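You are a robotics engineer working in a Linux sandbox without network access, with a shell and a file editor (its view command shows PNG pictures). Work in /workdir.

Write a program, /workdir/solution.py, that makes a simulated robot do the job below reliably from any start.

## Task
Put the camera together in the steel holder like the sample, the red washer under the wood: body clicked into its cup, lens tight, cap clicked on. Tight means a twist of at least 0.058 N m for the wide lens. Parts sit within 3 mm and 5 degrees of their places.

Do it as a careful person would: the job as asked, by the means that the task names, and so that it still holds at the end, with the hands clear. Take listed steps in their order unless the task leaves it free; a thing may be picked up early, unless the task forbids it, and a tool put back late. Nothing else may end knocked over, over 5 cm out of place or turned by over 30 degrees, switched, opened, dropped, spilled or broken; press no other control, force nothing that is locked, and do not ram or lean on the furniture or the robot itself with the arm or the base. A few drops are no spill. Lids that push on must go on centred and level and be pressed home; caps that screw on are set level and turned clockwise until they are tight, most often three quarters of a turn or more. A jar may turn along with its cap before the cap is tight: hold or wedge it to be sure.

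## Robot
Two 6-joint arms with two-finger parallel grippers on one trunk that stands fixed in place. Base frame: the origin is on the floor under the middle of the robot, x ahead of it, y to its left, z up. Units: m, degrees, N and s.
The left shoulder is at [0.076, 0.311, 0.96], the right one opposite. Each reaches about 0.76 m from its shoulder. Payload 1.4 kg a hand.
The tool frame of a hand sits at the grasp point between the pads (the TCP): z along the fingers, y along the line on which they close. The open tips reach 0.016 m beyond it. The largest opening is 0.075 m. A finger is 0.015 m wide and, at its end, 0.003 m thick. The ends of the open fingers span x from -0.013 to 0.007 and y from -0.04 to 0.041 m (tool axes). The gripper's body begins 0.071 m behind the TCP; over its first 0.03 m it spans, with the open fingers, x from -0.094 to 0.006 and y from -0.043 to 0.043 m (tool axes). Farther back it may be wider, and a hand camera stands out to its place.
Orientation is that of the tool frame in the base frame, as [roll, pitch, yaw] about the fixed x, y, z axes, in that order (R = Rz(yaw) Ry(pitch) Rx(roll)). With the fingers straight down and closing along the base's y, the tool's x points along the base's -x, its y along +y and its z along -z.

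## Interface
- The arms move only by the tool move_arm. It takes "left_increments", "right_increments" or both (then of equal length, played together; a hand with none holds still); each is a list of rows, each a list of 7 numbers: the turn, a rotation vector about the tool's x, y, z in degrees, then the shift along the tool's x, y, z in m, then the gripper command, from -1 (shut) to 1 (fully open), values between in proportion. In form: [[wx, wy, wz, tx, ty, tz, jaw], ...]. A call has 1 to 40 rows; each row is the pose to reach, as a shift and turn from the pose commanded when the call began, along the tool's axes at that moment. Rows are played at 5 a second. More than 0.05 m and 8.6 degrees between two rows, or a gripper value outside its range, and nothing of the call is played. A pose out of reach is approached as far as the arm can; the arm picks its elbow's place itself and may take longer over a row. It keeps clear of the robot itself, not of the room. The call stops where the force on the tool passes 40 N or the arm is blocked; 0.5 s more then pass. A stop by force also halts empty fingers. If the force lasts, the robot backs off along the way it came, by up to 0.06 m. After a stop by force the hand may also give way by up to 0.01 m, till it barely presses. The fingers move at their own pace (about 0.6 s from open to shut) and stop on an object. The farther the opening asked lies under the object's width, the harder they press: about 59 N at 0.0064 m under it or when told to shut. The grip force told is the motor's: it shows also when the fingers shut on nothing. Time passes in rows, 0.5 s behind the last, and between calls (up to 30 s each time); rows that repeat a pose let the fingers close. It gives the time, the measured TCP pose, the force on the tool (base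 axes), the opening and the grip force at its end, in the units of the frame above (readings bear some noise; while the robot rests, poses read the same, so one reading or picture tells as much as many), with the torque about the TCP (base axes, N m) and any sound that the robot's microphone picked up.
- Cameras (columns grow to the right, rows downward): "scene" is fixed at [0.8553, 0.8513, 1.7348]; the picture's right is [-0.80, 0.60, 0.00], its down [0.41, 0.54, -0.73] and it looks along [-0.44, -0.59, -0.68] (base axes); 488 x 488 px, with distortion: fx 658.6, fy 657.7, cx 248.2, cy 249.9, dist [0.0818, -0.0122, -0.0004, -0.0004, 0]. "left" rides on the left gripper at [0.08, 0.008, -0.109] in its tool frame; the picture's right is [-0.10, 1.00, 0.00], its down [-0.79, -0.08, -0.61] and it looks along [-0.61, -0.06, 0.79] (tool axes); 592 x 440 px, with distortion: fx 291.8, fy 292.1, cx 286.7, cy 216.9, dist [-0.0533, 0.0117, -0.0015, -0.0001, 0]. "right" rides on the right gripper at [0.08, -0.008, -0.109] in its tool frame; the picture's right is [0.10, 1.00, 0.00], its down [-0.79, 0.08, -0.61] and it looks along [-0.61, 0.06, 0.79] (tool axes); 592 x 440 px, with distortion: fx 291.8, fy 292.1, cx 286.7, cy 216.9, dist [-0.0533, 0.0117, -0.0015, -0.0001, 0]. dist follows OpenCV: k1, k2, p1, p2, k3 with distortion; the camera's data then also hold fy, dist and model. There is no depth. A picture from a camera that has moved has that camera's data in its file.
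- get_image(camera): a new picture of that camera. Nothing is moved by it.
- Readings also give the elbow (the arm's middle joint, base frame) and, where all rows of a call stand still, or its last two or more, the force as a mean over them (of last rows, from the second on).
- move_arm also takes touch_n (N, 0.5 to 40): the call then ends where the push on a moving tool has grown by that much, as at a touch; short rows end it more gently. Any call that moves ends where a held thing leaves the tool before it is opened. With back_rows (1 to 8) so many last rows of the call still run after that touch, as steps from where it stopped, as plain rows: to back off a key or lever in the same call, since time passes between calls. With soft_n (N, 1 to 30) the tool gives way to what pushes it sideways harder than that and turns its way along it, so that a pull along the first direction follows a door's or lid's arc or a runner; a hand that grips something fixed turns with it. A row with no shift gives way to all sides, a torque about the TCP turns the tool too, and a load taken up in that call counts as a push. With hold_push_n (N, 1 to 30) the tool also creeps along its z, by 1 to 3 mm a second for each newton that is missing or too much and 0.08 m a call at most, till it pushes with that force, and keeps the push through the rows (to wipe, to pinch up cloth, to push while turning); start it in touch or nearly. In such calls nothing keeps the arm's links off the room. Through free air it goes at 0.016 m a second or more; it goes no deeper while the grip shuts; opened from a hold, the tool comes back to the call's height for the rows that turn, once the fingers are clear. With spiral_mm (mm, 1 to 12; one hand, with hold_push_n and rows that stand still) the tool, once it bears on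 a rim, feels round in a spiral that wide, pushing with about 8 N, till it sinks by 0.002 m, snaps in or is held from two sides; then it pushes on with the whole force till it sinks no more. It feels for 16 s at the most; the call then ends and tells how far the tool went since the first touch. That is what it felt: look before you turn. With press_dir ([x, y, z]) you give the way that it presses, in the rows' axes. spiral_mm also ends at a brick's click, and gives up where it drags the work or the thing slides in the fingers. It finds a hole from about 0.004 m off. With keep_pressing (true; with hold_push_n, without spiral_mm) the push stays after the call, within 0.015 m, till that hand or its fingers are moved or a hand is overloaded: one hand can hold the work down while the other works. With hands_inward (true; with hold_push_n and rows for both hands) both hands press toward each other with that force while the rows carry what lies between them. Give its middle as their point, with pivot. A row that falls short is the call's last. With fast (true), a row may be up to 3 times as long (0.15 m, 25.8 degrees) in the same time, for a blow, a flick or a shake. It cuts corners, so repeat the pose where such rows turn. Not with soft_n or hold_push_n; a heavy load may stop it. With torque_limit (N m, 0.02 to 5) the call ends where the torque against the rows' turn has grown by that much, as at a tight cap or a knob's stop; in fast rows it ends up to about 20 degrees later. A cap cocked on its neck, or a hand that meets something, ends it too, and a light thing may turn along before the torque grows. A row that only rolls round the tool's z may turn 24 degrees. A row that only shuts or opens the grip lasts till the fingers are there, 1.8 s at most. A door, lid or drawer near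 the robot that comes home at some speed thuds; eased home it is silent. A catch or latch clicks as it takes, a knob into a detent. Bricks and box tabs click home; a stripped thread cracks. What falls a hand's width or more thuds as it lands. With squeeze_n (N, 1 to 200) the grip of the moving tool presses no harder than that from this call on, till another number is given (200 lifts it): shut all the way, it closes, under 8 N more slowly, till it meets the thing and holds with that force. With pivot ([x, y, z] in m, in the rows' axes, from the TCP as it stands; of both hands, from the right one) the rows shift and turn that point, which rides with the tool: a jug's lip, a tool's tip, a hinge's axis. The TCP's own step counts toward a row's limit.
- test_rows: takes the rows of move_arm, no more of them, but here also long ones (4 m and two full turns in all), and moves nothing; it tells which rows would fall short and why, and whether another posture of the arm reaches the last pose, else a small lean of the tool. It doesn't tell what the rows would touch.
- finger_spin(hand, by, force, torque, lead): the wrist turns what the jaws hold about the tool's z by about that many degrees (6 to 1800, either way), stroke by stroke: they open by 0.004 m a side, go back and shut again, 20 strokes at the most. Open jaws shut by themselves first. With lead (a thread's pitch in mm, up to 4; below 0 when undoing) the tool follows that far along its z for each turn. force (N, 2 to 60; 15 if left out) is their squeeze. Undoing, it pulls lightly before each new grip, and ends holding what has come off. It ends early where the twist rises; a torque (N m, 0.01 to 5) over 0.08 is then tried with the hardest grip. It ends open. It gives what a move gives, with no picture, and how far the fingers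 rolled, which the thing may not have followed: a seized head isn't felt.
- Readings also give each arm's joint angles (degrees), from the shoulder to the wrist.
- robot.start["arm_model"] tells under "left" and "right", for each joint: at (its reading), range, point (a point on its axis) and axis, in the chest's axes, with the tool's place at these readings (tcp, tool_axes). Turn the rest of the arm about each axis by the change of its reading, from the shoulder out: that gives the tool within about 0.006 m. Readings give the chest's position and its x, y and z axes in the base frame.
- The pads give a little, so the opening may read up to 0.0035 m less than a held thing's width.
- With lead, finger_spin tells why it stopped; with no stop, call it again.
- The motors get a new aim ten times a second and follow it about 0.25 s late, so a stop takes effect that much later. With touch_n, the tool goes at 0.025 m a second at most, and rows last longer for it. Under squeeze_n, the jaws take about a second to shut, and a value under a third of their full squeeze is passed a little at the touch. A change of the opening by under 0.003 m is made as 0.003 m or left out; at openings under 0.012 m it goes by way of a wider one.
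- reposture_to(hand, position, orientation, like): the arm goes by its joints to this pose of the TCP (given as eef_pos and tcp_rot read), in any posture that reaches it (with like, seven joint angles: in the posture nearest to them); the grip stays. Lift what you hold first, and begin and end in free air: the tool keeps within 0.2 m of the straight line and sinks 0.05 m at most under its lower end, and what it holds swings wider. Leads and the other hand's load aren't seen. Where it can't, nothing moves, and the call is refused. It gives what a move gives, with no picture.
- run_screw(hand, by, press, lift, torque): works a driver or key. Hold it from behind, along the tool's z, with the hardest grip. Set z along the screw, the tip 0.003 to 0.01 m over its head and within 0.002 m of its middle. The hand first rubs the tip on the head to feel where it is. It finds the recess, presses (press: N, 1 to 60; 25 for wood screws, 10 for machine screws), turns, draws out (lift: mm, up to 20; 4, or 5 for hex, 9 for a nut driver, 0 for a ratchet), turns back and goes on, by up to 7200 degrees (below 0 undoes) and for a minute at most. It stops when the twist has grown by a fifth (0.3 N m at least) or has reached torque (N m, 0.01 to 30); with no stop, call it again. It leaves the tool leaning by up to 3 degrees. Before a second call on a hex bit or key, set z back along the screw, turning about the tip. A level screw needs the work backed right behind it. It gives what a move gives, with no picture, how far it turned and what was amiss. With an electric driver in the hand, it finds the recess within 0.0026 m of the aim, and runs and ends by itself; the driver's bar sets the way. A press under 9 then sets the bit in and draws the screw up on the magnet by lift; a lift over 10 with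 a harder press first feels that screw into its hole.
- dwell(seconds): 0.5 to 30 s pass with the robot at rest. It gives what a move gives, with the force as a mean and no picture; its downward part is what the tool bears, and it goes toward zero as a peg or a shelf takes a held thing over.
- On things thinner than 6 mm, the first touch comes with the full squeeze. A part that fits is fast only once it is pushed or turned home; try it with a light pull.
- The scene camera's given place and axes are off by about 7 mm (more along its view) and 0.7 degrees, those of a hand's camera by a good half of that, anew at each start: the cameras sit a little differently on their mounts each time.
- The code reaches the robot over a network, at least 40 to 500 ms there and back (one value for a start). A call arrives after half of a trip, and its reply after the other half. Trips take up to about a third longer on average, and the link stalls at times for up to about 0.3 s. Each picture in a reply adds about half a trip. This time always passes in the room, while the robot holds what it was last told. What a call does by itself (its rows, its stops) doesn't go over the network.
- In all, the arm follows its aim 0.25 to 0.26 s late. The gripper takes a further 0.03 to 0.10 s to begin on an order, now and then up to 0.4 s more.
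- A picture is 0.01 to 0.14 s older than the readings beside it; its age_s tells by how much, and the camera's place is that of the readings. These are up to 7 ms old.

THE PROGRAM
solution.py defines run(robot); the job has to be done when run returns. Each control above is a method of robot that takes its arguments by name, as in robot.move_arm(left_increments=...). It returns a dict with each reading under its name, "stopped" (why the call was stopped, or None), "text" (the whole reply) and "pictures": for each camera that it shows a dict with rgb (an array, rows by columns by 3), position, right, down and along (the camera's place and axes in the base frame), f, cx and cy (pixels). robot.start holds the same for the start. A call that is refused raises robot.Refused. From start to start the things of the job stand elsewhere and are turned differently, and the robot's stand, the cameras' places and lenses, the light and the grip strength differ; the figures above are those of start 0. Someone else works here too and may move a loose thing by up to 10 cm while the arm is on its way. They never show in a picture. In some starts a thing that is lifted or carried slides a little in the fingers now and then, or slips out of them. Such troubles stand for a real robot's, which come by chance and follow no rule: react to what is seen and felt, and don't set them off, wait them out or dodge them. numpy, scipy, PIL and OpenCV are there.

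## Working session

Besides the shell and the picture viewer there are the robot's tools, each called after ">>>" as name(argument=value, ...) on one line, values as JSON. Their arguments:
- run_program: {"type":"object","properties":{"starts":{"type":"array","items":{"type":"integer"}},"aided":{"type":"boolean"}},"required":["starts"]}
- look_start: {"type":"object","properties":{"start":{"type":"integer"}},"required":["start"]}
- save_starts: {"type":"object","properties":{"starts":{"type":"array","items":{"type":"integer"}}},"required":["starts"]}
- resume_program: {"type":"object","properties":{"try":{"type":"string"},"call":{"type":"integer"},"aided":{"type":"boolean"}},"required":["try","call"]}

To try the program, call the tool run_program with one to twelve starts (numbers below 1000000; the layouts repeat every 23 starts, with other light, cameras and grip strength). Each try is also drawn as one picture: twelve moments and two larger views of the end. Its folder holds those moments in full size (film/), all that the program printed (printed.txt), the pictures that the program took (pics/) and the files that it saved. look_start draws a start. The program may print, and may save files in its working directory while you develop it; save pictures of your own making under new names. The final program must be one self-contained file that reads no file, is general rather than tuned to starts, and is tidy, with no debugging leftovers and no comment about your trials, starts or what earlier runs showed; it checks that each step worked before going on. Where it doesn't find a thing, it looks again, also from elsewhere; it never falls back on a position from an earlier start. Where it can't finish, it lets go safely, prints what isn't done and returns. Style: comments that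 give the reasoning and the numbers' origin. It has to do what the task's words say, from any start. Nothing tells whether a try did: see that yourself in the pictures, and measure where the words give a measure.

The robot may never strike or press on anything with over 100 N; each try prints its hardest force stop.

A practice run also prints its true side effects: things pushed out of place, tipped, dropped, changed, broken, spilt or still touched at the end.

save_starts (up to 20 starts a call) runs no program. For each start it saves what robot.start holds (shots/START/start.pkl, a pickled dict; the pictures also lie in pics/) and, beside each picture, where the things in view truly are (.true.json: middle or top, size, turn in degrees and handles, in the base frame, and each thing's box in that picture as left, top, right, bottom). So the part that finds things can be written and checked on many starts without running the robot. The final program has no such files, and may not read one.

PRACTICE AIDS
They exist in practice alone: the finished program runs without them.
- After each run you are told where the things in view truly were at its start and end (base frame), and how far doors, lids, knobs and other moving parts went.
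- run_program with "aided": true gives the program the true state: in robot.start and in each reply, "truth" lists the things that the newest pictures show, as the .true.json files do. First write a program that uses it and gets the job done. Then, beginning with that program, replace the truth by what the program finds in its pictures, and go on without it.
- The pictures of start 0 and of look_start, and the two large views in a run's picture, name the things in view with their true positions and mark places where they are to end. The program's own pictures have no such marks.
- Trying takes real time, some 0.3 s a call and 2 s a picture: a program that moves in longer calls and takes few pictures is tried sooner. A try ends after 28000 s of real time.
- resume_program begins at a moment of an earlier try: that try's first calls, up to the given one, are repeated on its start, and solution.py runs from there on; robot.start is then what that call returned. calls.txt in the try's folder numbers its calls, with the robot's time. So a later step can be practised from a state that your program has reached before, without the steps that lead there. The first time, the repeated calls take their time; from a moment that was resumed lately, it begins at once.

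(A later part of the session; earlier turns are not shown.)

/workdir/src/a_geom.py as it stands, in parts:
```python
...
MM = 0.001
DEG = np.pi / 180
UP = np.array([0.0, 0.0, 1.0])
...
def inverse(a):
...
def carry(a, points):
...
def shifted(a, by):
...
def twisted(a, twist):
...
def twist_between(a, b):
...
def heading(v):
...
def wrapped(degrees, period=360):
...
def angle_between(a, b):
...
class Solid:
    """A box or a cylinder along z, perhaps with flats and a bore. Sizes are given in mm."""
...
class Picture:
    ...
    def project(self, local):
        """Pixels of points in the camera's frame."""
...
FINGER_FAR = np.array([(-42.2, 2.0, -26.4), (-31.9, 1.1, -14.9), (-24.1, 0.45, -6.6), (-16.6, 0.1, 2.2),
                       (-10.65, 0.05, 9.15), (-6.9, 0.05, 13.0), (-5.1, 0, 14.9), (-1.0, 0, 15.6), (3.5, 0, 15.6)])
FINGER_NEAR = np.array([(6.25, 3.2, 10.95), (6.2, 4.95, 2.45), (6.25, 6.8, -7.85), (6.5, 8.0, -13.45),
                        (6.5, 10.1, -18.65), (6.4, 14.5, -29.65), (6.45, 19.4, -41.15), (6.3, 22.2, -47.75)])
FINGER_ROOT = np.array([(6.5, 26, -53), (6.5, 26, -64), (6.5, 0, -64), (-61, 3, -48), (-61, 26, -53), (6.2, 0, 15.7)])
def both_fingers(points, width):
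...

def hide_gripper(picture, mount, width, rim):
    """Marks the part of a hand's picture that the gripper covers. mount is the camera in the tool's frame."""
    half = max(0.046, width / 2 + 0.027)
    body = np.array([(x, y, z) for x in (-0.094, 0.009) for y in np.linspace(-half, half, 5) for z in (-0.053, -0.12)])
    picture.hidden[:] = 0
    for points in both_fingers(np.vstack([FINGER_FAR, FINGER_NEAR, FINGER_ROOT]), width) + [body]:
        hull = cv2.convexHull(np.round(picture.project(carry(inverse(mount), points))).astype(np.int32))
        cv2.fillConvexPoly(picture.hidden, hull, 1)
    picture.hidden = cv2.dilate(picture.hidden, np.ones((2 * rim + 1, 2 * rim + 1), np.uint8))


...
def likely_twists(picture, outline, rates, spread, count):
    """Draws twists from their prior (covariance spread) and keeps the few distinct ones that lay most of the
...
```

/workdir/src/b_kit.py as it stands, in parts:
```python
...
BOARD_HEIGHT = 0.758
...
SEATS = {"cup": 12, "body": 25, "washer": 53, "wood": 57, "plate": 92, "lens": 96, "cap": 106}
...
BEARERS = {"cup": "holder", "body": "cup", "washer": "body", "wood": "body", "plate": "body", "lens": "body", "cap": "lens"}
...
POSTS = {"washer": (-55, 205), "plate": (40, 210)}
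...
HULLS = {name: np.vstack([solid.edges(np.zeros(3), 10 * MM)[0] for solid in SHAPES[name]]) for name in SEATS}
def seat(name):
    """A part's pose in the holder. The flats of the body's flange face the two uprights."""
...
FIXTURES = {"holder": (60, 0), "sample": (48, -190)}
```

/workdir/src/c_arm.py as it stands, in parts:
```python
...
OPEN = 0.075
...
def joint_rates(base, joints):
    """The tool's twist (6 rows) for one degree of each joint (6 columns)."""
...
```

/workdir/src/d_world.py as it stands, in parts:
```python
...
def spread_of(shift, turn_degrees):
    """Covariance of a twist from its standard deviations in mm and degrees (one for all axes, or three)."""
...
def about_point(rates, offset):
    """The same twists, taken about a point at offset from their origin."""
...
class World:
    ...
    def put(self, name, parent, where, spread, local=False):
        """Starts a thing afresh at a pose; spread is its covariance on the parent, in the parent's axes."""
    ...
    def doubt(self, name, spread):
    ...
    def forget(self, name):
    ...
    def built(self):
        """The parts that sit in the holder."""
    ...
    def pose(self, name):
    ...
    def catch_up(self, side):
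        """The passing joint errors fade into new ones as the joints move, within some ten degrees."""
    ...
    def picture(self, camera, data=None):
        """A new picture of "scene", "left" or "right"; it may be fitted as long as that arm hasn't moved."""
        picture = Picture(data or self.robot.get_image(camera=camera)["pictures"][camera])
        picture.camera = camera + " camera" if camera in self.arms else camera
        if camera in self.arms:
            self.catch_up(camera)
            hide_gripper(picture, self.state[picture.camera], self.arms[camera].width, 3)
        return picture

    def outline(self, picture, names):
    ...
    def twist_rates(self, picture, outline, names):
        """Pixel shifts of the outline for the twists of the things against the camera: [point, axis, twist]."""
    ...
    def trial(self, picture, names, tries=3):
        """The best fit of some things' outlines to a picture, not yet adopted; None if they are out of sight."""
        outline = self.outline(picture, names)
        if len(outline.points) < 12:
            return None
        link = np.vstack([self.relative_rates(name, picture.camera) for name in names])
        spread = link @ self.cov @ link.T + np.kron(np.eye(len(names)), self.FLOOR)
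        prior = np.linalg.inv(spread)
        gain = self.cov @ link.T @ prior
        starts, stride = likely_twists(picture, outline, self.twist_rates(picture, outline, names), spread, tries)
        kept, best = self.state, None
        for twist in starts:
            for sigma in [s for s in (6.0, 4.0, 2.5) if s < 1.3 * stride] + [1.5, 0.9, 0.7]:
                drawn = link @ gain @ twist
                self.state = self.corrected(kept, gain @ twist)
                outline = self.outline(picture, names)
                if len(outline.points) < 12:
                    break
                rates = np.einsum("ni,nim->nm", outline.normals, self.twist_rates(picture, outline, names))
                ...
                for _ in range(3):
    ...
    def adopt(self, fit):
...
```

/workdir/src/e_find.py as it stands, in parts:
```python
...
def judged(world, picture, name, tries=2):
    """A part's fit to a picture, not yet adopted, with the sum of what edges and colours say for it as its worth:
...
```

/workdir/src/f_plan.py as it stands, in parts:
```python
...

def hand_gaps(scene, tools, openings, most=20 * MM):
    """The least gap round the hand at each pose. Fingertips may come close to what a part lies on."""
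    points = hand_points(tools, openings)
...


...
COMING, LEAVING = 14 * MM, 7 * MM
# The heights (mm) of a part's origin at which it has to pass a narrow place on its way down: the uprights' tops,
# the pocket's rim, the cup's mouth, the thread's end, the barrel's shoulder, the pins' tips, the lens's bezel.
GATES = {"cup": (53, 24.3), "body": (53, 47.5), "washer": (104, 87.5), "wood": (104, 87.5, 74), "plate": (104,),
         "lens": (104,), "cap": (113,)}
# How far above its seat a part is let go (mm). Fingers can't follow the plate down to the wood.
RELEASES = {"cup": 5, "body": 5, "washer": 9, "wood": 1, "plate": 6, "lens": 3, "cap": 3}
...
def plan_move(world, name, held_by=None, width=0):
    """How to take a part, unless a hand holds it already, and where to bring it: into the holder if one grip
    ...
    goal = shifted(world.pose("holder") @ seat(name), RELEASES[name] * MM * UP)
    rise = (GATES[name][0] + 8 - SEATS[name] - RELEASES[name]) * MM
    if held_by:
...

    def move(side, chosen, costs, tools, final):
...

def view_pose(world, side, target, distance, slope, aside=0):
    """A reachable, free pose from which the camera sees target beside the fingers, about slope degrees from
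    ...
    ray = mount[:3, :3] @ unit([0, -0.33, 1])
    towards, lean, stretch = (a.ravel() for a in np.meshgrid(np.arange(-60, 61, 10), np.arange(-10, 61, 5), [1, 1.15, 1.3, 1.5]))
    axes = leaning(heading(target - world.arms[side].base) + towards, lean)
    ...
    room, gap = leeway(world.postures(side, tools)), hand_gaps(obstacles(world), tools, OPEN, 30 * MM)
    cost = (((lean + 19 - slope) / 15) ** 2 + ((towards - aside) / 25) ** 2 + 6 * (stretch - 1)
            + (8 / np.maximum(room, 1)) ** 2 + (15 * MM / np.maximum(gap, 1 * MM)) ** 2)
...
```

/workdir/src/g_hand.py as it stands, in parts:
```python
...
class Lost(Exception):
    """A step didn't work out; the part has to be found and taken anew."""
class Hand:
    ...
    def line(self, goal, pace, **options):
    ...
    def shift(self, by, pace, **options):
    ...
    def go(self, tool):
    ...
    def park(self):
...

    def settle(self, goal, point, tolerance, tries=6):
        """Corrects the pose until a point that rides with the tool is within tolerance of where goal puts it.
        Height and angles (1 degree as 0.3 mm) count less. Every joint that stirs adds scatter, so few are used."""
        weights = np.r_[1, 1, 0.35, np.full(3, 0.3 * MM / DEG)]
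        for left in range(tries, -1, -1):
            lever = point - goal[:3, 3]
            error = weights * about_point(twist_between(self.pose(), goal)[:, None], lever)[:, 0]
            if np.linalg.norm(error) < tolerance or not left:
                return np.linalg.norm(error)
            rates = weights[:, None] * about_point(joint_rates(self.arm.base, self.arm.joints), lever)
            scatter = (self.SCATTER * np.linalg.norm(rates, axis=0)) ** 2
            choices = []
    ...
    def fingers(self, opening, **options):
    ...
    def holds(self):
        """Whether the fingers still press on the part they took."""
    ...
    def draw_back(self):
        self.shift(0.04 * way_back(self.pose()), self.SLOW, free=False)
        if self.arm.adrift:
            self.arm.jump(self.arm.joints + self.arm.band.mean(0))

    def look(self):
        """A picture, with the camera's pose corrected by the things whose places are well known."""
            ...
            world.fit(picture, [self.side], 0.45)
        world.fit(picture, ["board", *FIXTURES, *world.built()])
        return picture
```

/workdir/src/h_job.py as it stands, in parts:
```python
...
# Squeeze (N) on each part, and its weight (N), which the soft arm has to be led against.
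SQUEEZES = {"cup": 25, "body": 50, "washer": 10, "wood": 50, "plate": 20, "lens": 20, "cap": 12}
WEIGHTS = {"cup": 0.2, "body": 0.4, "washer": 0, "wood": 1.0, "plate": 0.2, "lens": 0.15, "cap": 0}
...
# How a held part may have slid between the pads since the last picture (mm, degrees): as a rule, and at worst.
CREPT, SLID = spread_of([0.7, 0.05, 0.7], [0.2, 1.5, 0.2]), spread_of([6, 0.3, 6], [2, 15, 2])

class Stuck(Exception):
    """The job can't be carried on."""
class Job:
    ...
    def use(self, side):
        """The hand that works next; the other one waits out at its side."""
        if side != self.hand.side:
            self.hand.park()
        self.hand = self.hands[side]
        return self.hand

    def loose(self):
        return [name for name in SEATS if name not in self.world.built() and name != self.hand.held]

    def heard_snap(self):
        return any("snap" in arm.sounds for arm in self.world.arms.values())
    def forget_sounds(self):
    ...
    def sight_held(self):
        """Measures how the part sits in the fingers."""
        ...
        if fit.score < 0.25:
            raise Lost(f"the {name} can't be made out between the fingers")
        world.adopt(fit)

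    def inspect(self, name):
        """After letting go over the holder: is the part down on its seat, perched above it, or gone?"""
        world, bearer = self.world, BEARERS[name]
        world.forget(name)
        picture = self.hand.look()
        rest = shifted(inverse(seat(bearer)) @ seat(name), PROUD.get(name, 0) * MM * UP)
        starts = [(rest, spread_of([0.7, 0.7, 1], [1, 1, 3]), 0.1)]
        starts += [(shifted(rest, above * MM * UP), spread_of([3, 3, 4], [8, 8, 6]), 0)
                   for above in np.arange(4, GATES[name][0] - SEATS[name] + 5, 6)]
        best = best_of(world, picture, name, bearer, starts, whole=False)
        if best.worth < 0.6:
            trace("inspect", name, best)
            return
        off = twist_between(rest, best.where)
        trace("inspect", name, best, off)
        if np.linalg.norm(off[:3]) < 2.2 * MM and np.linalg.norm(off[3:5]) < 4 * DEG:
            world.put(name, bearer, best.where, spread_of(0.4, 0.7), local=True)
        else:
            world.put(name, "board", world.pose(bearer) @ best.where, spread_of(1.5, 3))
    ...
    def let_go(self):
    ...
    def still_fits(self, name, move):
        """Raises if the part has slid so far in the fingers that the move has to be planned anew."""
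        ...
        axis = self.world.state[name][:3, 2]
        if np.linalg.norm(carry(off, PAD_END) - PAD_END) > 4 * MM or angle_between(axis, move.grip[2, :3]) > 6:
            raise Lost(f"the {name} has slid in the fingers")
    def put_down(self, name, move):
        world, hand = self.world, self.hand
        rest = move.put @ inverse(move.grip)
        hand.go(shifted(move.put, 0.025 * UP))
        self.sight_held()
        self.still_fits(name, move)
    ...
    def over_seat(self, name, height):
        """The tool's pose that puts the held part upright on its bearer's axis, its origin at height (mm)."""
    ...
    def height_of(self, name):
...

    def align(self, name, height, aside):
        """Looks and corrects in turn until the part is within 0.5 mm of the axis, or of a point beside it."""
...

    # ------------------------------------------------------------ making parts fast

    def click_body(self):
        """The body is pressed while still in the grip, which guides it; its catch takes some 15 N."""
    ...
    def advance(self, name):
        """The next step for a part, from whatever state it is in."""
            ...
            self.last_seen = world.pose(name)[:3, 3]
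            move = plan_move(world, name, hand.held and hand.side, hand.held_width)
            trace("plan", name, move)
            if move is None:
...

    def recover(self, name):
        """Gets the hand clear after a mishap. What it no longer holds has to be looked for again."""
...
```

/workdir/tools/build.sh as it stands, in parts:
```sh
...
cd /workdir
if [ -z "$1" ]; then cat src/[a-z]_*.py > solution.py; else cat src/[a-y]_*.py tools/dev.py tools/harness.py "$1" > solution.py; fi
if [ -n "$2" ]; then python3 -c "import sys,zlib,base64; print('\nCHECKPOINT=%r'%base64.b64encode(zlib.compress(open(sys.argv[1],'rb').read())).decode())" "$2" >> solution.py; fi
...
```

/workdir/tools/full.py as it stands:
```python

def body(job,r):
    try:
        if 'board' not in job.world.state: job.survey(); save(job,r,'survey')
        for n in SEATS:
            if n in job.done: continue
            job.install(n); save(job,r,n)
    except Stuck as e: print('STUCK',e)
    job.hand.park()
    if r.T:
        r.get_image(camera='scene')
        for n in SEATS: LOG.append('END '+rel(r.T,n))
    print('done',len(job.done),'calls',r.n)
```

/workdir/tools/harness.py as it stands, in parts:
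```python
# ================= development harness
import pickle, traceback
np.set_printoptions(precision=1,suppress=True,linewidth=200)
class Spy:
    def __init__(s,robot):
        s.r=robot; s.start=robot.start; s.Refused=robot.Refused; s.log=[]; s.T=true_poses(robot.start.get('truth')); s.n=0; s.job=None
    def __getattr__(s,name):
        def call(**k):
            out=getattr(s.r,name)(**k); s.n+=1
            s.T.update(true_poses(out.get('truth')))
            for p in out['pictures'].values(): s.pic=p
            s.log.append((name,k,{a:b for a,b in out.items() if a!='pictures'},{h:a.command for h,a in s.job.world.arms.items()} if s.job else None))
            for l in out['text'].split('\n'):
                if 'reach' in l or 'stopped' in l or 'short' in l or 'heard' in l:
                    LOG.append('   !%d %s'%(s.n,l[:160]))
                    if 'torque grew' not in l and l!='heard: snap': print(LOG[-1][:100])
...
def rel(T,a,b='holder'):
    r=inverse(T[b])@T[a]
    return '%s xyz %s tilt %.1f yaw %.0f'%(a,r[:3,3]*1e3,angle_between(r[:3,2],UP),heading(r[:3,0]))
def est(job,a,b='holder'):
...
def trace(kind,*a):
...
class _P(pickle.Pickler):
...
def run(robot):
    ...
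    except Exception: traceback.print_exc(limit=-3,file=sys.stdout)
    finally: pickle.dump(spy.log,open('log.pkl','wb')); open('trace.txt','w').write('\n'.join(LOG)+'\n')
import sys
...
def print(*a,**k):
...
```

```bash
cd /workdir; cp -r src /tmp/src_025; python3 - <<'E'
import re
def sub(path,a,b,count=1):
    s=open(path).read()
    assert a in s,(path,a[:60])
    open(path,'w').write(s.replace(a,b,count))

# ---- masks for either hand
sub('src/a_geom.py','''def hide_gripper(picture, mount, width, rim):
    """Marks the part of a hand's picture that the gripper covers. mount is the camera in the tool's frame."""
    half = max(0.046, width / 2 + 0.027)
    body = np.array([(x, y, z) for x in (-0.094, 0.009) for y in np.linspace(-half, half, 5) for z in (-0.053, -0.12)])
    picture.hidden[:] = 0
    for points in both_fingers(np.vstack([FINGER_FAR, FINGER_NEAR, FINGER_ROOT]), width) + [body]:
        hull = cv2.convexHull(np.round(picture.project(carry(inverse(mount), points))).astype(np.int32))
        cv2.fillConvexPoly(picture.hidden, hull, 1)
    picture.hidden = cv2.dilate(picture.hidden, np.ones((2 * rim + 1, 2 * rim + 1), np.uint8))
''','''def gripper_mask(picture, tool, width, own):
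    """The pixels that a gripper covers, with a rim of 3 px. tool is its pose in the camera's frame."""
    half = max(0.046, width / 2 + 0.027)
    body = np.array(list(itertools.product((-0.094, 0.009), np.linspace(-half, half, 5), (-0.053, -0.12 if own else -0.2))))
    stalk = np.array(list(itertools.product((0, 0.1), (-0.025, 0.025), (-0.09, -0.135))))
    mask = np.zeros_like(picture.hidden)
    for points in both_fingers(np.vstack([FINGER_FAR, FINGER_NEAR, FINGER_ROOT]), width) + [body] + [stalk] * (not own):
        local = carry(tool, points)
        if own or local[:, 2].min() > 0.02:
            cv2.fillConvexPoly(mask, cv2.convexHull(np.round(picture.project(local)).astype(np.int32)), 1)
    return cv2.dilate(mask, np.ones((7, 7), np.uint8))
''')
sub('src/d_world.py','''            self.catch_up(camera)
            hide_gripper(picture, self.state[picture.camera], self.arms[camera].width, 3)
        return picture
''','''            for side in self.arms:
                self.catch_up(side)
            self.hide_grippers(picture)
        return picture

    def hide_grippers(self, picture):
        back = inverse(self.pose(picture.camera))
        picture.hidden = np.maximum(*(gripper_mask(picture, back @ self.pose(side), arm.width, side == self.parent[picture.camera])
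                                      for side, arm in self.arms.items()))
''')
sub('src/d_world.py','''        spread = link @ self.cov @ link.T + np.kron(np.eye(len(names)), self.FLOOR)
''','''        spread = link @ self.cov @ link.T + np.kron(np.eye(len(names)), self.FLOOR)
        starts, stride = likely_twists(picture, outline, self.twist_rates(picture, outline, names), spread, tries)
        if self.parent.get(names[0]) in self.arms:
            # A held part's distance shows only in its apparent size, which errs alike in picture after picture.
            ray = self.pose(names[0])[:3, 3] - self.pose(picture.camera)[:3, 3]
            spread[:3, :3] += np.outer(ray, ray) * (2 * MM / np.ptp(HULLS[names[0]], axis=0).max()) ** 2
''')
sub('src/d_world.py','''        gain = self.cov @ link.T @ prior
        starts, stride = likely_twists(picture, outline, self.twist_rates(picture, outline, names), spread, tries)
''','''        gain = self.cov @ link.T @ prior
''')

# ---- planner
sub('src/f_plan.py','''def hand_gaps(scene''','''def arm_boxes(world, side):
    """Rough boxes round a hand with its wrist, and round its camera, for the other hand to keep clear of."""
    boxes = [Solid("dark", -230, 16, hx=52, hy=60, at=(-44, 0)), Solid("dark", -135, -85, hx=50, hy=28, at=(50, 0))]
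    return [(side, solid, world.pose(side) @ solid.frame) for solid in boxes]


def hand_gaps(scene''')
sub('src/f_plan.py','''# The heights (mm) of a part's origin at which it has to pass a narrow place on its way down: the uprights' tops,
# the pocket's rim, the cup's mouth, the thread's end, the barrel's shoulder, the pins' tips, the lens's bezel.
GATES = {"cup": (53, 24.3), "body": (53, 47.5), "washer": (104, 87.5), "wood": (104, 87.5, 74), "plate": (104,),
         "lens": (104,), "cap": (113,)}
''','''# The narrow places on a part's way down, as the height of its origin and the play it has there (mm): the uprights'
# tops, the pocket's rim, the cup's mouth, the thread's end, the barrel's shoulder, the pins' tips, the lens's top.
GATES = {"cup": [(53, 0.85), (24.3, 0.6)], "body": [(53, 6), (47.5, 1), (29.7, 0.85)], "washer": [(104, 3.5), (87.5, 0.7)],
         "wood": [(104, 4), (87.5, 1.2), (74, 1.4)], "plate": [(104, 0.8)], "lens": [(104, 0.7)], "cap": [(113, 0.8)]}
TOPS = {name: gates[0][0] for name, gates in GATES.items()}
''')
sub('src/f_plan.py','(GATES[name][0] + 8','(TOPS[name] + 8')
sub('src/f_plan.py','def view_pose(world, side, target, distance, slope, aside=0):','def view_pose(world, side, target, distance, slope, aside=0, others=()):')
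sub('src/f_plan.py','np.arange(-60, 61, 10), np.arange(-10, 61, 5)','np.arange(-70, 71, 10), np.arange(-10, 61, 5)')
sub('src/f_plan.py','''    cost = (((lean + 19''','''    gap = np.minimum(gap, hand_gaps(others, tools, OPEN, 50 * MM) - 20 * MM)
    cost = (((lean + 19''')

# ---- hand
sub('src/g_hand.py','''    def settle(self, goal, point, tolerance, tries=6):
        """Corrects the pose until a point that rides with the tool is within tolerance of where goal puts it.
        Height and angles (1 degree as 0.3 mm) count less. Every joint that stirs adds scatter, so few are used."""
        weights = np.r_[1, 1, 0.35, np.full(3, 0.3 * MM / DEG)]
        for left in range(tries, -1, -1):
            lever = point - goal[:3, 3]
            error = weights * about_point(twist_between(self.pose(), goal)[:, None], lever)[:, 0]
            if np.linalg.norm(error) < tolerance or not left:
                return np.linalg.norm(error)
            rates = weights[:, None] * about_point(joint_rates(self.arm.base, self.arm.joints), lever)
''','''    def arc(self, point):
        """How a point that rides with the tool moves for one degree of the shoulder."""
        return about_point(joint_rates(self.arm.base, self.arm.joints), point - self.arm.read[:3, 3])[:3, 1]

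    def dip(self, point, depth):
        """Lowers a point by the shoulder alone: one joint's scatter lies along its arc and so can't spoil the aim."""
        self.move(self.arm.joints - np.eye(6)[1] * depth / self.arc(point)[2], self.CREEP, free=False)

    def settle(self, goal, point, tolerance, tries=6, along=UP):
        """Corrects the pose until a point that rides with the tool is within tolerance of where goal puts it.
        The distance along the way it is to go next, and angles (1 degree as 0.25 mm), count less.
        Every joint that stirs adds scatter, so few are used."""
        weights = np.diag(np.r_[1, 1, 0.25, np.full(3, 0.25 * MM / DEG)])
        weights[:2, 2] = -along[:2] / along[2]
        for left in range(tries, -1, -1):
            lever = point - goal[:3, 3]
            error = weights @ about_point(twist_between(self.pose(), goal)[:, None], lever)[:, 0]
            if np.linalg.norm(error) < tolerance or not left:
                return np.linalg.norm(error)
            rates = weights @ about_point(joint_rates(self.arm.base, self.arm.joints), lever)
''')
sub('src/g_hand.py','''        world.fit(picture, ["board", *FIXTURES, *world.built()])
        return picture''','''        world.fit(picture, ["board", *FIXTURES, *world.built()])
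        world.hide_grippers(picture)
        return picture''')

# ---- job
p='src/h_job.py'
sub(p,'"washer": 10,','"washer": 18,')
sub(p,'''        if side != self.hand.side:
            self.hand.park()
        self.hand = self.hands[side]
        return self.hand
''','''        self.hand = self.hands[side]
        self.other().park()
        return self.hand

    def other(self):
        return next(hand for hand in self.hands.values() if hand is not self.hand)
''')
sub(p,'''            raise Lost(f"the {name} can't be made out between the fingers")
        world.adopt(fit)
''','''            raise Lost(f"the {name} can't be made out between the fingers")
        world.adopt(fit)
        if not self.other().parked:
            fit = judged(world, self.other().look(), name)
            if fit.score > 0.3:
                world.adopt(fit)
            trace("side", name, fit)

    def watch(self):
        """The hand that holds a part sees it from one side only, so the other hand comes to look from across."""
        world, other = self.world, self.other()
        target = carry(world.pose("holder"), 75 * MM * UP)
        sight = heading(target - world.pose(self.hand.side + " camera")[:3, 3])
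        aside = wrapped(sight + 90 - heading(target - other.arm.base), 180)
        tool = view_pose(world, other.side, target, 0.22, 62, aside, arm_boxes(world, self.hand.side))
        trace("watch", sight, None if tool is None else heading(tool[:3, 2]))
        if tool is not None:
            other.arm.opening = OPEN
            other.go(tool)
''')
sub(p,"np.arange(4, GATES[name][0] - SEATS[name] + 5, 6)","np.arange(4, TOPS[name] - SEATS[name] + 5, 6)")
sub(p,'''            world.put(name, bearer, best.where, spread_of(0.4, 0.7), local=True)
''','''            # A seated part is upright, and the body fills its cup.
            off[3:5], off[:2] = 0, off[:2] * (name != "body")
            world.put(name, bearer, twisted(rest, off), SEATED, local=True)
''')
sub(p,'''CREPT, SLID =''','''SEATED = spread_of([0.3, 0.3, 0.4], [0.1, 0.1, 1])
CREPT, SLID =''')
s=open(p).read()
a=s.index('    def align(self'); b=s.index('    # ------------------------------------------------------------ making parts fast')
s=s[:a]+'''    def line_up(self, name, move, gate, aside, tolerance):
        """Looks and corrects in turn until the part is 3 mm over a gate, on the shoulder's arc through it."""
        world, hand = self.world, self.hand
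        for looks in range(5):
            arc = hand.arc(world.pose(name)[:3, 3])
            goal, before = shifted(self.over_seat(name, gate), aside + 3 * MM * arc / arc[2]), hand.arm.joints
            if np.linalg.norm(twist_between(hand.pose(), goal)[:3]) > 6 * MM:
                hand.line(goal, hand.CREEP, free=False)
            hand.settle(goal, carry(goal, world.state[name][:3, 3]), tolerance, along=arc)
            if before is hand.arm.joints:
                break
            self.sight_held()
            self.still_fits(name, move)

    def pass_gate(self, name, move, gate, play):
        """Lowers the part just past a narrow place. If it catches there, the soft arm merely rests on it; it is
        lifted and lined up again, then tried 0.8 mm to each side of where the pictures put the axis."""
        world, hand = self.world, self.hand
        for aside in np.array([(0, 0), (0, 0), (1, 0), (-1, 0), (0, 1), (0, -1), (0, 0)]) * 0.8 * MM:
            self.line_up(name, move, gate, np.r_[aside, 0], np.clip(0.6 * play, 0.45, 1.5) * MM)
            for _ in range(2):
                hand.dip(world.pose(name)[:3, 3], (self.height_of(name) - gate + 3.5) * MM)
                self.sight_held()
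                self.still_fits(name, move)
                trace("gate", name, gate, self.height_of(name))
                if self.height_of(name) < gate - 1.5:
                    return
            hand.dip(world.pose(name)[:3, 3], (self.height_of(name) - gate - 3) * MM)
            self.loosen_stack()
            self.sight_held()
        raise Lost(f"the {name} won't go in")

    def put_in(self, name, move):
        hand, bottom = self.hand, SEATS[name] + RELEASES[name]
        self.loosen_stack()
        hand.go(shifted(move.put, (TOPS[name] + 8 - bottom) * MM * UP))
        self.watch()
        self.sight_held()
        self.still_fits(name, move)
        self.forget_sounds()
        for gate, play in GATES[name]:
            self.pass_gate(name, move, gate, play)
        if name == "body":
            self.click_body()
        elif self.height_of(name) > bottom + 1:
            hand.line(self.over_seat(name, bottom), hand.CREEP, free=False)
        self.let_go()
        self.loosen_stack()
        self.inspect(name)

    def loosen_stack(self):
        """The holder stands loose on the board, and each part has some play in it: a touch may have moved them.
        Left alone, the cup stands upright within 0.6 mm of the pocket's middle."""
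        world = self.world
        world.doubt("holder", spread_of([0.7, 0.7, 0], [0, 0, 0.4]))
        for name in world.built():
            world.put(name, BEARERS[name], seat(name) if name == "cup" else world.state[name], SEATED, local=True)

'''+s[b:]
open(p,'w').write(s)
sub(p,"> 4 * MM or angle_between(axis","> 5 * MM or angle_between(axis")
s=open(p).read()
a=s.index('    def recover(self'); 
s=s[:a]+'''    def recover(self, name, again):
        """Gets the hand clear after a mishap. What it no longer holds has to be looked for again."""
        world, hand = self.world, self.hand
        hand.fingers(hand.arm.opening)
        if hand.holds():
            over_holder = np.linalg.norm((world.pose(name) - world.pose("holder"))[:2, 3]) < 30 * MM
            depth = (TOPS[name] - self.height_of(name)) * over_holder
            # A thin ring that has tipped on the body would jam if pulled; let go, it can only slide on down.
            if depth < 2 or not (again or name in POSTS):
                hand.shift(max(depth + 8, 0) * MM * UP, hand.CREEP, free=False)
                hand.resync()
                return
        dropped, self.last_seen = hand.held, hand.pose()[:3, 3] * [1, 1, 0] + BOARD_HEIGHT * UP
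        hand.fingers(max(hand.arm.opening, max(hand.arm.width, hand.held_width if dropped else 0) + LEAVING))
        hand.held, hand.arm.load = None, 0
        if dropped:
            world.forget(name)
        hand.draw_back()
        if dropped and np.linalg.norm(self.last_seen - world.pose("holder")[:3, 3]) < 60 * MM:
            self.loosen_stack()
            self.inspect(name)

    def install(self, name):
        self.last_seen = self.world.pose("board")[:3, 3]
        troubles = 0
        for _ in range(12):
            try:
                if troubles:
                    self.recover(name, troubles > 1)
                    troubles = 0
                self.advance(name)
            except Lost as trouble:
                print(f"{name}: {trouble}")
                troubles += 1
            if name in self.done and name in self.world.built() and not troubles:
                return
        raise Stuck(f"the {name} couldn't be fitted")
'''
open(p,'w').write(s)
sub('src/g_hand.py','''        if self.arm.adrift:
            self.arm.jump''','''        self.resync()

    def resync(self):
        if self.arm.adrift:
            self.arm.jump''')
sub(p,'''            move = plan_move(world, name, hand.held and hand.side, hand.held_width)
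''','''            move = plan_move(world, name, hand.held and hand.side, hand.held_width)
''')
sub(p,'''        rest = move.put @ inverse(move.grip)
        hand.go''','''        rest = move.put @ inverse(move.grip)
        self.other().park()
        hand.go''')

# ---- harness
h='tools/harness.py'
sub(h,'''            out=getattr(s.r,name)(**k); s.n+=1
''','''            if s.n>=s.limit: raise Limit()
            out=getattr(s.r,name)(**k); s.n+=1
''')
sub(h,'s.n=0; s.job=None','s.n=0; s.job=None; s.limit=LIMIT; s.snaps=[]')
sub(h,'''class Spy:''','''LIMIT=600
class Limit(Exception): pass
class Spy:''')
sub(h,'''            for p in out['pictures'].values(): s.pic=p
''','''            for p in out['pictures'].values():
                s.pic=p
                if s.job and SNAP:
                    b=io.BytesIO(); _P(b).dump((s.job,s.T,s.n,None)); s.snaps.append((s.n,k.get('camera'),{a:v for a,v in p.items() if a!='rgb'},b.getvalue()))
''')
sub(h,'import pickle, traceback','import pickle, traceback, io\nSNAP=True')
sub(h,"finally: pickle.dump(spy.log,open('log.pkl','wb'));","finally: pickle.dump(spy.log,open('log.pkl','wb')); pickle.dump(spy.snaps,open('snaps.pkl','wb'));")
sub(h,"""r[:3,3]*1e3,angle""","""' '.join('%.1f'%v for v in r[:3,3]*1e3),angle""")
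sub(h,"'%s xyz %s tilt %.1f yaw %.0f'","'%s %s t%.0f y%.0f'")
E
sed -i 's/    job.hand.park()/    job.use(job.hand.side).park()/' tools/full.py; grep -n "GATES\[name\]\[0\]\|hide_gripper(" src/*.py tools/*.py; tools/build.sh tools/full.py
```

```text
tools/a_geom_old.py:315:def hide_gripper(picture, mount, width, rim):
tools/an3.py:16:        pic=v['pic']; hide_gripper(pic,m,v['read'][h+'_width'],3)
tools/fit1.py:11:    hide_gripper(pic,m,w,3)
2019 solution.py
```

>>> run_program(starts=[13,3,2,8], aided=true)

```text
start 13: the program ran to its end; ended at 1487 s after 600 calls; force stops 0; side effects: dc cap is still touched; picture: runs/026_start13/film.png
truly, at the start (base frame, m): grooved cup middle [0.437, -0.079, 0.776], turned 178.0 degrees; red washer middle [0.39, 0.215, 0.767], turned -90.0 degrees; door piece middle [0.347, -0.164, 0.775], turned 74.0 degrees; brass plate middle [0.485, 0.22, 0.767], turned -90.0 degrees; camera body middle [0.351, 0.031, 0.772], turned 97.0 degrees; wide lens middle [0.485, 0.302, 0.766], turned 81.0 degrees; lens cap middle [0.431, -0.017, 0.764], turned -95.0 degrees; camera sample middle [0.493, -0.18, 0.788], turned -90.0 degrees; white kit board middle [0.445, 0.01, 0.766], turned -90.0 degrees; camera holder middle [0.505, 0.01, 0.795], turned -90.0 degrees; left mouse button middle [0.587, 0.419, 0.763], turned to -0.0 degrees (shut 0.0, open 2.0); right mouse button middle [0.607, 0.432, 0.763], turned to -0.0 degrees (shut 0.0, open 2.0); computer mouse middle [0.612, 0.4, 0.762], turned 120.0 degrees; power bank middle [0.671, -0.356, 0.761], turned -20.0 degrees; left alt key middle [0.629, 0.554, 0.759], slid to -0.0 (shut 0.0, open 0.002); space key middle [0.655, 0.5, 0.759], slid to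 -0.0 (shut 0.0, open 0.002)
truly, at the end (base frame, m): grooved cup middle [0.505, 0.01, 0.788], turned 74.0 degrees; door piece middle [0.504, 0.011, 0.833], turned 89.0 degrees; brass plate middle [0.506, 0.01, 0.852], turned 116.0 degrees; wide lens middle [0.505, 0.01, 0.862], turned 15.0 degrees; lens cap middle [0.505, 0.011, 0.879], turned 13.0 degrees; camera holder middle [0.505, 0.01, 0.795], turned -90.0 degrees; white kit board middle [0.445, 0.01, 0.766], turned -90.0 degrees; camera sample middle [0.493, -0.18, 0.788], turned -90.0 degrees; usb cable middle [0.737, 0.083, 0.755]; camera antenna middle [0.738, 0.15, 0.817], turned to 1.3 degrees (shut 0.0, open 90.0); twist tie middle [0.744, 0.088, 0.756]; fisheye lens middle [0.751, 0.158, 0.835], turned -90.0 degrees; focus ring middle [0.751, 0.158, 0.824], turned to 60.0 degrees (shut 0.0, open 120.0); usb charger middle [0.78, 0.023, 0.782], turned -163.0 degrees; big usb plug middle [0.753, 0.117, 0.754], turned -19.0 degrees; door camera middle [0.751, 0.158, 0.792], turned -152.0 degrees
truly, parts that move: left mouse button turns from 0 (shut) to 2 (open) degrees: -0 at the start, -0 to -0 on the way, -0 at the end; right mouse button turns from 0 (shut) to 2 (open) degrees: -0 at the start, -0 to -0 on the way, -0 at the end; left alt key slides from 0 (shut) to 2 (open) mm: -0 at the start, -0 to -0 on the way, -0 at the end; space key slides from 0 (shut) to 2 (open) mm: -0 at the start, -0 to -0 on the way, -0 at the end; down arrow key slides from 0 (shut) to 2 (open) mm: -0 at the start, -0 to -0 on the way, -0 at the end; left arrow key slides from 0 (shut) to 2 (open) mm: -0 at the start, -0 to -0 on the way, -0 at the end; scroll wheel turns from 0 (shut) to 360 (open) degrees: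 -0 at the start, -0 to -0 on the way, -0 at the end; camera antenna turns from 0 (shut) to 90 (open) degrees: 1.3 at the start, 1.3 to 1.3 on the way, 1.3 at the end
washer: the washer has slid in the fingers
   !457 stopped in row 30 (left hand): the held thing left the tool; the commanded pose is now the m
lens: stopped in row 30 (left hand): the held thing left the tool; the commanded pose is now the measured one
   !498 stopped in row 19 (left hand): the held thing left the tool; the commanded pose is now the m
lens: stopped in row 19 (left hand): the held thing left the tool; the commanded pose is now the measured one
cap: the cap isn't where it was
Traceback (most recent call last):
  File "solution.py", line 600, in play
    return self.send(chain(self.base, np.vstack(rows))[0], **options)
           ~~~~~~~~~^^^^^^^^^^^^^^^^^^^^^^^^^^^^^^^^^^^^^^^^^^^^^^^^^
  File "solution.py", line 587, in send
    reply = self.robot.move_arm(**{self.side + "_increments": rows.tolist()}, **options)
  File "solution.py", line 1950, in call
    if s.n>=s.limit: raise Limit()
                     ^^^^^^^^^^^^^
<run_path>.Limit

start 3: the program ran to its end; ended at 1392 s after 469 calls; force stops 0; side effects: none; picture: runs/026_start3/film.png
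truly, at the start (base frame, m): grooved cup middle [0.383, -0.033, 0.776], turned 8.0 degrees; red washer middle [0.44, 0.215, 0.767], turned -90.0 degrees; door piece middle [0.433, -0.14, 0.775], turned -90.0 degrees; brass plate middle [0.535, 0.22, 0.767], turned -90.0 degrees; camera body middle [0.526, 0.296, 0.772], turned -119.0 degrees; wide lens middle [0.379, 0.154, 0.766], turned 98.0 degrees; lens cap middle [0.466, 0.03, 0.764], turned -160.0 degrees; camera sample middle [0.543, -0.18, 0.788], turned -90.0 degrees; white kit board middle [0.495, 0.01, 0.766], turned -90.0 degrees; camera holder middle [0.555, 0.01, 0.795], turned -90.0 degrees
truly, at the end (base frame, m): grooved cup middle [0.555, 0.01, 0.788], turned 106.0 degrees; door piece middle [0.555, 0.011, 0.833], turned -90.0 degrees; brass plate middle [0.555, 0.01, 0.852], turned 173.0 degrees; wide lens middle [0.555, 0.01, 0.862], turned 21.0 degrees; lens cap middle [0.555, 0.01, 0.868], turned 134.0 degrees; camera sample middle [0.543, -0.18, 0.788], turned -90.0 degrees
truly, parts that move: left mouse button turns from 0 (shut) to 2 (open) degrees: -0 at the start, -0 to -0 on the way, -0 at the end; right mouse button turns from 0 (shut) to 2 (open) degrees: -0 at the start, -0 to -0 on the way, -0 at the end; left arrow key slides from 0 (shut) to 2 (open) mm: -0 at the start, -0 to -0 on the way, -0 at the end; right control key slides from 0 (shut) to 2 (open) mm: -0 at the start, -0 to -0 on the way, -0 at the end; right arrow key slides from 0 (shut) to 2 (open) mm: -0 at the start, -0 to -0 on the way, -0 at the end; right alt key slides from 0 (shut) to 2 (open) mm: -0 at the start, -0 to -0 on the way, -0 at the end; scroll wheel turns from 0 (shut) to 360 (open) degrees: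 -0 at the start, -0 to -0 on the way, -0 at the end; camera antenna turns from 0 (shut) to 90 (open) degrees: 1.3 at the start, 1.3 to 1.3 on the way, 1.3 at the end
done 7 calls 469

start 2: the program ran to its end; ended at 645 s after 209 calls; force stops 0; side effects: none; picture: runs/026_start2/film.png
truly, at the start (base frame, m): grooved cup middle [0.379, 0.032, 0.776], turned -14.0 degrees; red washer middle [0.44, 0.215, 0.767], turned -90.0 degrees; door piece middle [0.425, -0.093, 0.775], turned -80.0 degrees; brass plate middle [0.535, 0.22, 0.767], turned -90.0 degrees; camera body middle [0.436, 0.042, 0.772], turned 48.0 degrees; wide lens middle [0.557, 0.286, 0.766], turned 173.0 degrees; lens cap middle [0.451, 0.161, 0.764], turned -2.0 degrees; white kit board middle [0.495, 0.01, 0.766], turned -90.0 degrees; camera sample middle [0.543, -0.18, 0.788], turned -90.0 degrees; camera holder middle [0.555, 0.01, 0.795], turned -90.0 degrees; left mouse button middle [0.637, 0.419, 0.763], turned to -0.0 degrees (shut 0.0, open 2.0)
truly, at the end (base frame, m): grooved cup middle [0.556, 0.011, 0.788], turned -38.0 degrees; red washer middle [0.44, 0.215, 0.767], turned -90.0 degrees; door piece middle [0.425, -0.093, 0.775], turned -80.0 degrees; brass plate middle [0.535, 0.22, 0.767], turned -90.0 degrees; camera body middle [0.734, 0.01, 0.764], turned -165.0 degrees; wide lens middle [0.557, 0.286, 0.766], turned 173.0 degrees; lens cap middle [0.451, 0.161, 0.764], turned -2.0 degrees; camera sample middle [0.543, -0.18, 0.788], turned -90.0 degrees
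truly, parts that move: left mouse button turns from 0 (shut) to 2 (open) degrees: -0 at the start, -0 to -0 on the way, -0 at the end; right mouse button turns from 0 (shut) to 2 (open) degrees: -0 at the start, -0 to -0 on the way, -0 at the end; down arrow key slides from 0 (shut) to 2 (open) mm: -0 at the start, -0 to -0 on the way, -0 at the end; left arrow key slides from 0 (shut) to 2 (open) mm: -0 at the start, -0 to -0 on the way, -0 at the end; right control key slides from 0 (shut) to 2 (open) mm: -0 at the start, -0 to -0 on the way, -0 at the end; scroll wheel turns from 0 (shut) to 360 (open) degrees: -0 at the start, -0 to -0 on the way, -0 at the end; camera antenna turns from 0 (shut) to 90 (open) degrees: 1.3 at the start, 1.3 to 1.3 on the way, 1.3 at the end; focus ring turns from 0 (shut) to 120 (open) degrees: 60 at the start, 60 to 60 on the way, 60 at the end
body: the fingers didn't close on the body
body: the fingers didn't close on the body
body: the fingers didn't close on the body
body: the body can't be made out between the fingers
body: the body can't be made out between the fingers
   !116 stopped in row 2 (right hand): the held thing left the tool; the commanded pose is now the m
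STUCK there is no way to take the body from where it lies
done 1 calls 209

start 8: the program ran to its end; ended at 754 s after 395 calls; force stops 0; side effects: dc washer is still touched; picture: runs/026_start8/film.png
truly, at the start (base frame, m): grooved cup middle [0.455, 0.204, 0.776], turned 47.0 degrees; red washer middle [0.39, 0.115, 0.767], turned -90.0 degrees; door piece middle [0.383, -0.24, 0.775], turned -90.0 degrees; brass plate middle [0.485, 0.12, 0.767], turned -90.0 degrees; camera body middle [0.386, 0.179, 0.772], turned -160.0 degrees; wide lens middle [0.322, -0.141, 0.766], turned 43.0 degrees; lens cap middle [0.322, -0.314, 0.764], turned -165.0 degrees; camera sample middle [0.493, -0.28, 0.788], turned -90.0 degrees; white kit board middle [0.445, -0.09, 0.766], turned -90.0 degrees; camera holder middle [0.505, -0.09, 0.795], turned -90.0 degrees; left mouse button middle [0.587, 0.319, 0.763], turned to -0.0 degrees (shut 0.0, open 2.0); left control key middle [0.604, 0.508, 0.759], slid to -0.0 (shut 0.0, open 0.002); function key middle [0.612, 0.491, 0.759], slid to -0.0 (shut 0.0, open 0.002); right mouse button middle [0.607, 0.332, 0.763], turned to -0.0 degrees (shut 0.0, open 2.0); menu key middle [0.62, 0.474, 0.759], slid to -0.0 (shut 0.0, open 0.002); left alt key middle [0.629, 0.454, 0.759], slid to -0.0 (shut 0.0, open 0.002)
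truly, at the end (base frame, m): grooved cup middle [0.505, -0.09, 0.788], turned -2.0 degrees; red washer middle [0.445, -0.114, 1.064], turned -61.0 degrees; door piece middle [0.383, -0.24, 0.775], turned -90.0 degrees; brass plate middle [0.485, 0.12, 0.767], turned -90.0 degrees; camera body middle [0.505, -0.09, 0.823], turned 92.0 degrees; wide lens middle [0.322, -0.141, 0.766], turned 43.0 degrees; lens cap middle [0.322, -0.314, 0.764], turned -165.0 degrees; white kit board middle [0.445, -0.09, 0.766], turned -90.0 degrees; camera holder middle [0.505, -0.09, 0.795], turned -90.0 degrees; camera sample middle [0.493, -0.28, 0.788], turned -90.0 degrees; camera antenna middle [0.738, 0.05, 0.817], turned to 1.3 degrees (shut 0.0, open 90.0); usb cable middle [0.737, -0.017, 0.755]; fisheye lens middle [0.751, 0.058, 0.835], turned -90.0 degrees; focus ring middle [0.751, 0.058, 0.824], turned to 60.0 degrees (shut 0.0, open 120.0); door camera middle [0.751, 0.058, 0.792], turned -152.0 degrees; big usb plug middle [0.753, 0.017, 0.754], turned -19.0 degrees
truly, parts that move: left mouse button turns from 0 (shut) to 2 (open) degrees: -0 at the start, -0 to -0 on the way, -0 at the end; left control key slides from 0 (shut) to 2 (open) mm: -0 at the start, -0 to -0 on the way, -0 at the end; function key slides from 0 (shut) to 2 (open) mm: -0 at the start, -0 to -0 on the way, -0 at the end; right mouse button turns from 0 (shut) to 2 (open) degrees: -0 at the start, -0 to -0 on the way, -0 at the end; menu key slides from 0 (shut) to 2 (open) mm: -0 at the start, -0 to -0 on the way, -0 at the end; left alt key slides from 0 (shut) to 2 (open) mm: -0 at the start, -0 to -0 on the way, -0 at the end; left shift key slides from 0 (shut) to 2 (open) mm: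 -0 at the start, -0 to -0 on the way, -0 at the end; letter z key slides from 0 (shut) to 2 (open) mm: -0 at the start, -0 to -0 on the way, -0 at the end
would meet 
   !352 right hand out of reach, approached as far as the arm can: row 1 (row 1: the arm would meet 
   !353 right hand out of reach, approached as far as the arm can: row 1 (row 1: the arm would meet 
   !354 right hand out of reach, approached as far as the arm can: row 1 (row 1: the arm would meet 
   !355 right hand out of reach, approached as far as the arm can: row 1 (row 1: the arm would meet 
   !356 right hand out of reach, approached as far as the arm can: row 1 (row 1: the arm would meet 
   !357 right hand out of reach, approached as far as the arm can: row 1 (row 1: the arm would meet 
   !358 right hand out of reach, approached as far as the arm can: row 1 (row 1: the arm would meet 
   !359 right hand out of reach, approached as far as the arm can: row 1 (row 1: the arm would meet 
   !360 right hand out of reach, approached as far as the arm can: row 1 (row 1: the arm would meet 
   !361 right hand out of reach, approached as far as the arm can: row 1 (row 1: the arm would meet 
   !364 right hand out of reach, approached as far as the arm can: row 1 (row 1: the arm would meet 
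   !367 right hand out of reach, approached as far as the arm can: row 13 (row 13: the arm would mee
   !370 right hand out of reach, approached as far as the arm can: row 14 (row 14: the arm would mee
   !374 right hand out of reach, approached as far as the arm can: row 27 (row 27: the arm would mee
   !375 right hand out of reach, approached as far as the arm can: row 2 (row 2: the arm would meet 
   !379 right hand out of reach, approached as far as the arm can: row 18 (row 18: the arm would mee
   !381 right hand out of reach, approached as far as the arm can: row 23 (row 23: the arm would mee
   !383 right hand out of reach, approached as far as the arm can: row 22 (row 22: the arm would mee
   !386 right hand out of reach, approached as far as the arm can: row 15 (row 15: the arm would mee
   !392 right hand out of reach, approached as far as the arm can: row 13 (row 13: the arm would mee
   !394 right hand out of reach, approached as far as the arm can: row 3 (row 3: joint 4 at its end 
Traceback (most recent call last):
  File "solution.py", line 1951, in call
    out=getattr(s.r,name)(**k); s.n+=1
Refused: row 4 steps farther than a row can; nothing moved
```

```bash
cd /workdir
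grep -v " held \| side \| take " runs/026_start3/trace.txt | cut -c1-150
```

```text
15 plan cup left final c1.0 w31 take(h-105 l40) put(h-0 l40)
29 watch -2.4 82.0
48 gate cup 53 53.0 T: 0.7 -0.1 52.0 t1 y110 E: 0.2 -0.1 53.0 t1 y-2
51 gate cup 53 50.2 T: -1.3 0.9 49.0 t1 y110 E: -1.3 0.9 50.2 t1 y-2
77 gate cup 24.3 21.6 T: -0.3 -0.1 22.0 t1 y109 E: 1.0 0.1 21.6 t1 y-3
81 inspect cup [w1.65] [-0.2 -0.1  0.7  0.1 -0.3 -0. ] T: 0.0 0.0 12.0 t0 y109
81 plan body left relay c7.6 w22 take(h-31 l7) put(h61 l7)
102 plan body left final c0.4 w22 take(h60 l36) put(h0 l60)
115 watch -2.6 81.9
125 gate body 53 49.0 T: -1.7 0.0 48.6 t1 y90 E: -1.5 1.3 49.0 t1 y90
132 gate body 47.5 43.6 T: -0.7 0.0 43.6 t1 y90 E: -0.7 0.6 43.6 t1 y90
145 gate body 29.7 26.6 T: 0.0 1.0 26.6 t0 y90 E: -0.9 0.8 26.6 t1 y91
147 press 18
   !148 heard: snap
148 press 21
151 inspect body [w1.58] [-0.6  0.2 -0.5  0.1  0.4  0.1] T: 0.0 0.0 25.6 t0 y91
151 plan washer left final c1.5 w38 take(h-75 l50) put(h-83 l50)
164 watch -85.2 2.0
174 gate washer 104 101.3 T: 1.0 0.0 101.0 t0 y-98 E: 1.0 0.2 101.3 t0 y-83
194 gate washer 87.5 83.7 T: 0.0 1.0 83.0 t0 y-98 E: 0.1 1.1 83.7 t0 y-83
198 inspect washer [w1.63] [-0.2 -0.1 -0.3  0.6 -0.6  0. ] T: 0.0 0.0 53.0 t0 y-96
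198 plan wood left final c1.9 w50 take(h-90 l50) put(h-90 l50)
211 watch -92.3 2.0
222 gate wood 104 97.9 T: 0.2 0.0 93.5 t4 y-0 E: -0.9 0.3 97.9 t1 y-0
229 gate wood 87.5 88.9 T: 1.2 0.0 84.5 t4 y-0 E: 0.2 0.1 88.9 t0 y0
232 gate wood 87.5 81.5 T: 0.2 1.0 77.5 t4 y-0 E: -1.0 1.0 81.5 t1 y0
242 gate wood 74 72.4 T: 1.2 -0.0 68.5 t4 y-1 E: 0.1 0.6 72.4 t1 y-1
246 inspect wood [w1.64] [-0.5 -0.1 -0.3  0.1  0.6  0.7] T: 0.0 1.0 57.5 t0 y0
246 plan plate left final c2.3 w46 take(h45 l49) put(h-38 l50)
260 watch -39.5 52.0
272 gate plate 104 98.8 T: -1.0 1.0 98.0 t0 y-172 E: -0.2 0.6 98.8 t1 y-38
275 inspect plate [w1.62] [-0.4 -0.2 -0.   0.1  0.4  0. ] T: 0.0 0.0 92.0 t0 y-172
275 plan lens right final c2.1 w30 take(h75 l50) put(h38 l50)
287 watch 39.1 -50.4
314 gate lens 104 102.3 T: -0.3 0.1 101.7 t2 y61 E: -0.0 0.7 102.3 t2 y39
318 inspect lens [w1.47] [-0.2  0.  -0.4  0.5 -0.1  0. ] T: 0.0 -1.0 98.7 t0 y61
328 stroke 98.9 None T: 0.0 1.0 98.7 t0 y-29 E: 0.2 -0.2 98.9 t0 y-0
334 stroke 98.7 None T: 0.0 0.0 97.7 t0 y-118 E: -0.1 0.9 98.7 t0 y-1
342 stroke 98.4 None T: 0.0 1.0 97.7 t0 y153 E: -0.0 0.7 98.4 t0 y-1
347 stroke 98.5 None T: 0.0 1.0 97.7 t0 y63 E: -0.3 0.8 98.5 t0 y-1
354 stroke 98.2 None T: 0.0 1.0 97.7 t0 y-26 E: -0.2 0.9 98.2 t0 y-1
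362 stroke 98.2 None T: 0.0 0.0 97.7 t0 y-116 E: -0.4 0.9 98.2 t0 y-1
370 stroke 97.7 None T: 0.0 0.0 97.7 t0 y155 E: -0.3 0.7 97.7 t0 y-1
378 stroke 97.6 None T: 0.0 0.0 96.7 t0 y65 E: -0.4 0.3 97.6 t0 y-1
384 stroke 97.4 None T: 0.0 0.0 96.7 t0 y-26 E: -0.4 -0.1 97.4 t0 y-1
390 stroke 97.3 None T: 0.0 0.0 96.7 t0 y-113 E: -0.6 0.6 97.3 t0 y-1
395 stroke 97.2 None T: 0.0 1.0 96.7 t0 y157 E: -0.7 0.5 97.2 t0 y-1
401 stroke 96.9 None T: 0.0 1.0 95.7 t0 y66 E: -0.8 0.7 96.9 t0 y-1
   !405 stopped in row 12 (left hand): the torque grew by the amount asked; the commanded pose is now the measured one
406 stroke 96.7 stopped in row 12 (left hand): the torque grew by the amount T: 0.0 1.0 95.7 t0 y44 E: -0.8 0.8 96.7 t0 y-1
   !413 stopped in row 15 (left hand): the torque grew by the amount asked; the commanded pose is now the measured one
414 stroke 96.7 stopped in row 15 (left hand): the torque grew by the amount T: 0.0 1.0 95.7 t0 y20 E: -0.8 0.8 96.7 t0 y-0
417 lens 97.1 2 T: 0.0 1.0 95.7 t0 y20 E: -0.8 0.9 97.1 t0 y-1
417 plan cap left final c4.6 w35 take(h15 l50) put(h-53 l50)
427 watch -55.1 32.0
446 gate cap 113 110.1 T: -0.2 -0.2 110.0 t3 y133 E: -0.5 1.0 110.1 t1 y-53
450 inspect cap [w1.68] [-0.5  0.3  0.2 -0.4 -0.1 -0. ] T: 0.0 1.0 106.0 t0 y134
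460 press 4
461 press 7
462 press 10
   !463 heard: snap
463 press 14
466 inspect cap [w1.68] [-0.5  0.2 -1.  -0.2 -0.1  0. ] T: 0.0 0.0 104.0 t0 y134
END cup 0.0 0.0 12.0 t0 y106
END body 0.0 0.0 25.6 t0 y88
END washer -1.0 0.0 53.0 t0 y-97
END wood 0.0 1.0 57.5 t0 y0
END plate 0.0 0.0 92.0 t0 y173
END lens 0.0 0.0 95.7 t0 y21
END cap 0.0 0.0 104.0 t0 y134
## 469 done 7 calls 469
```

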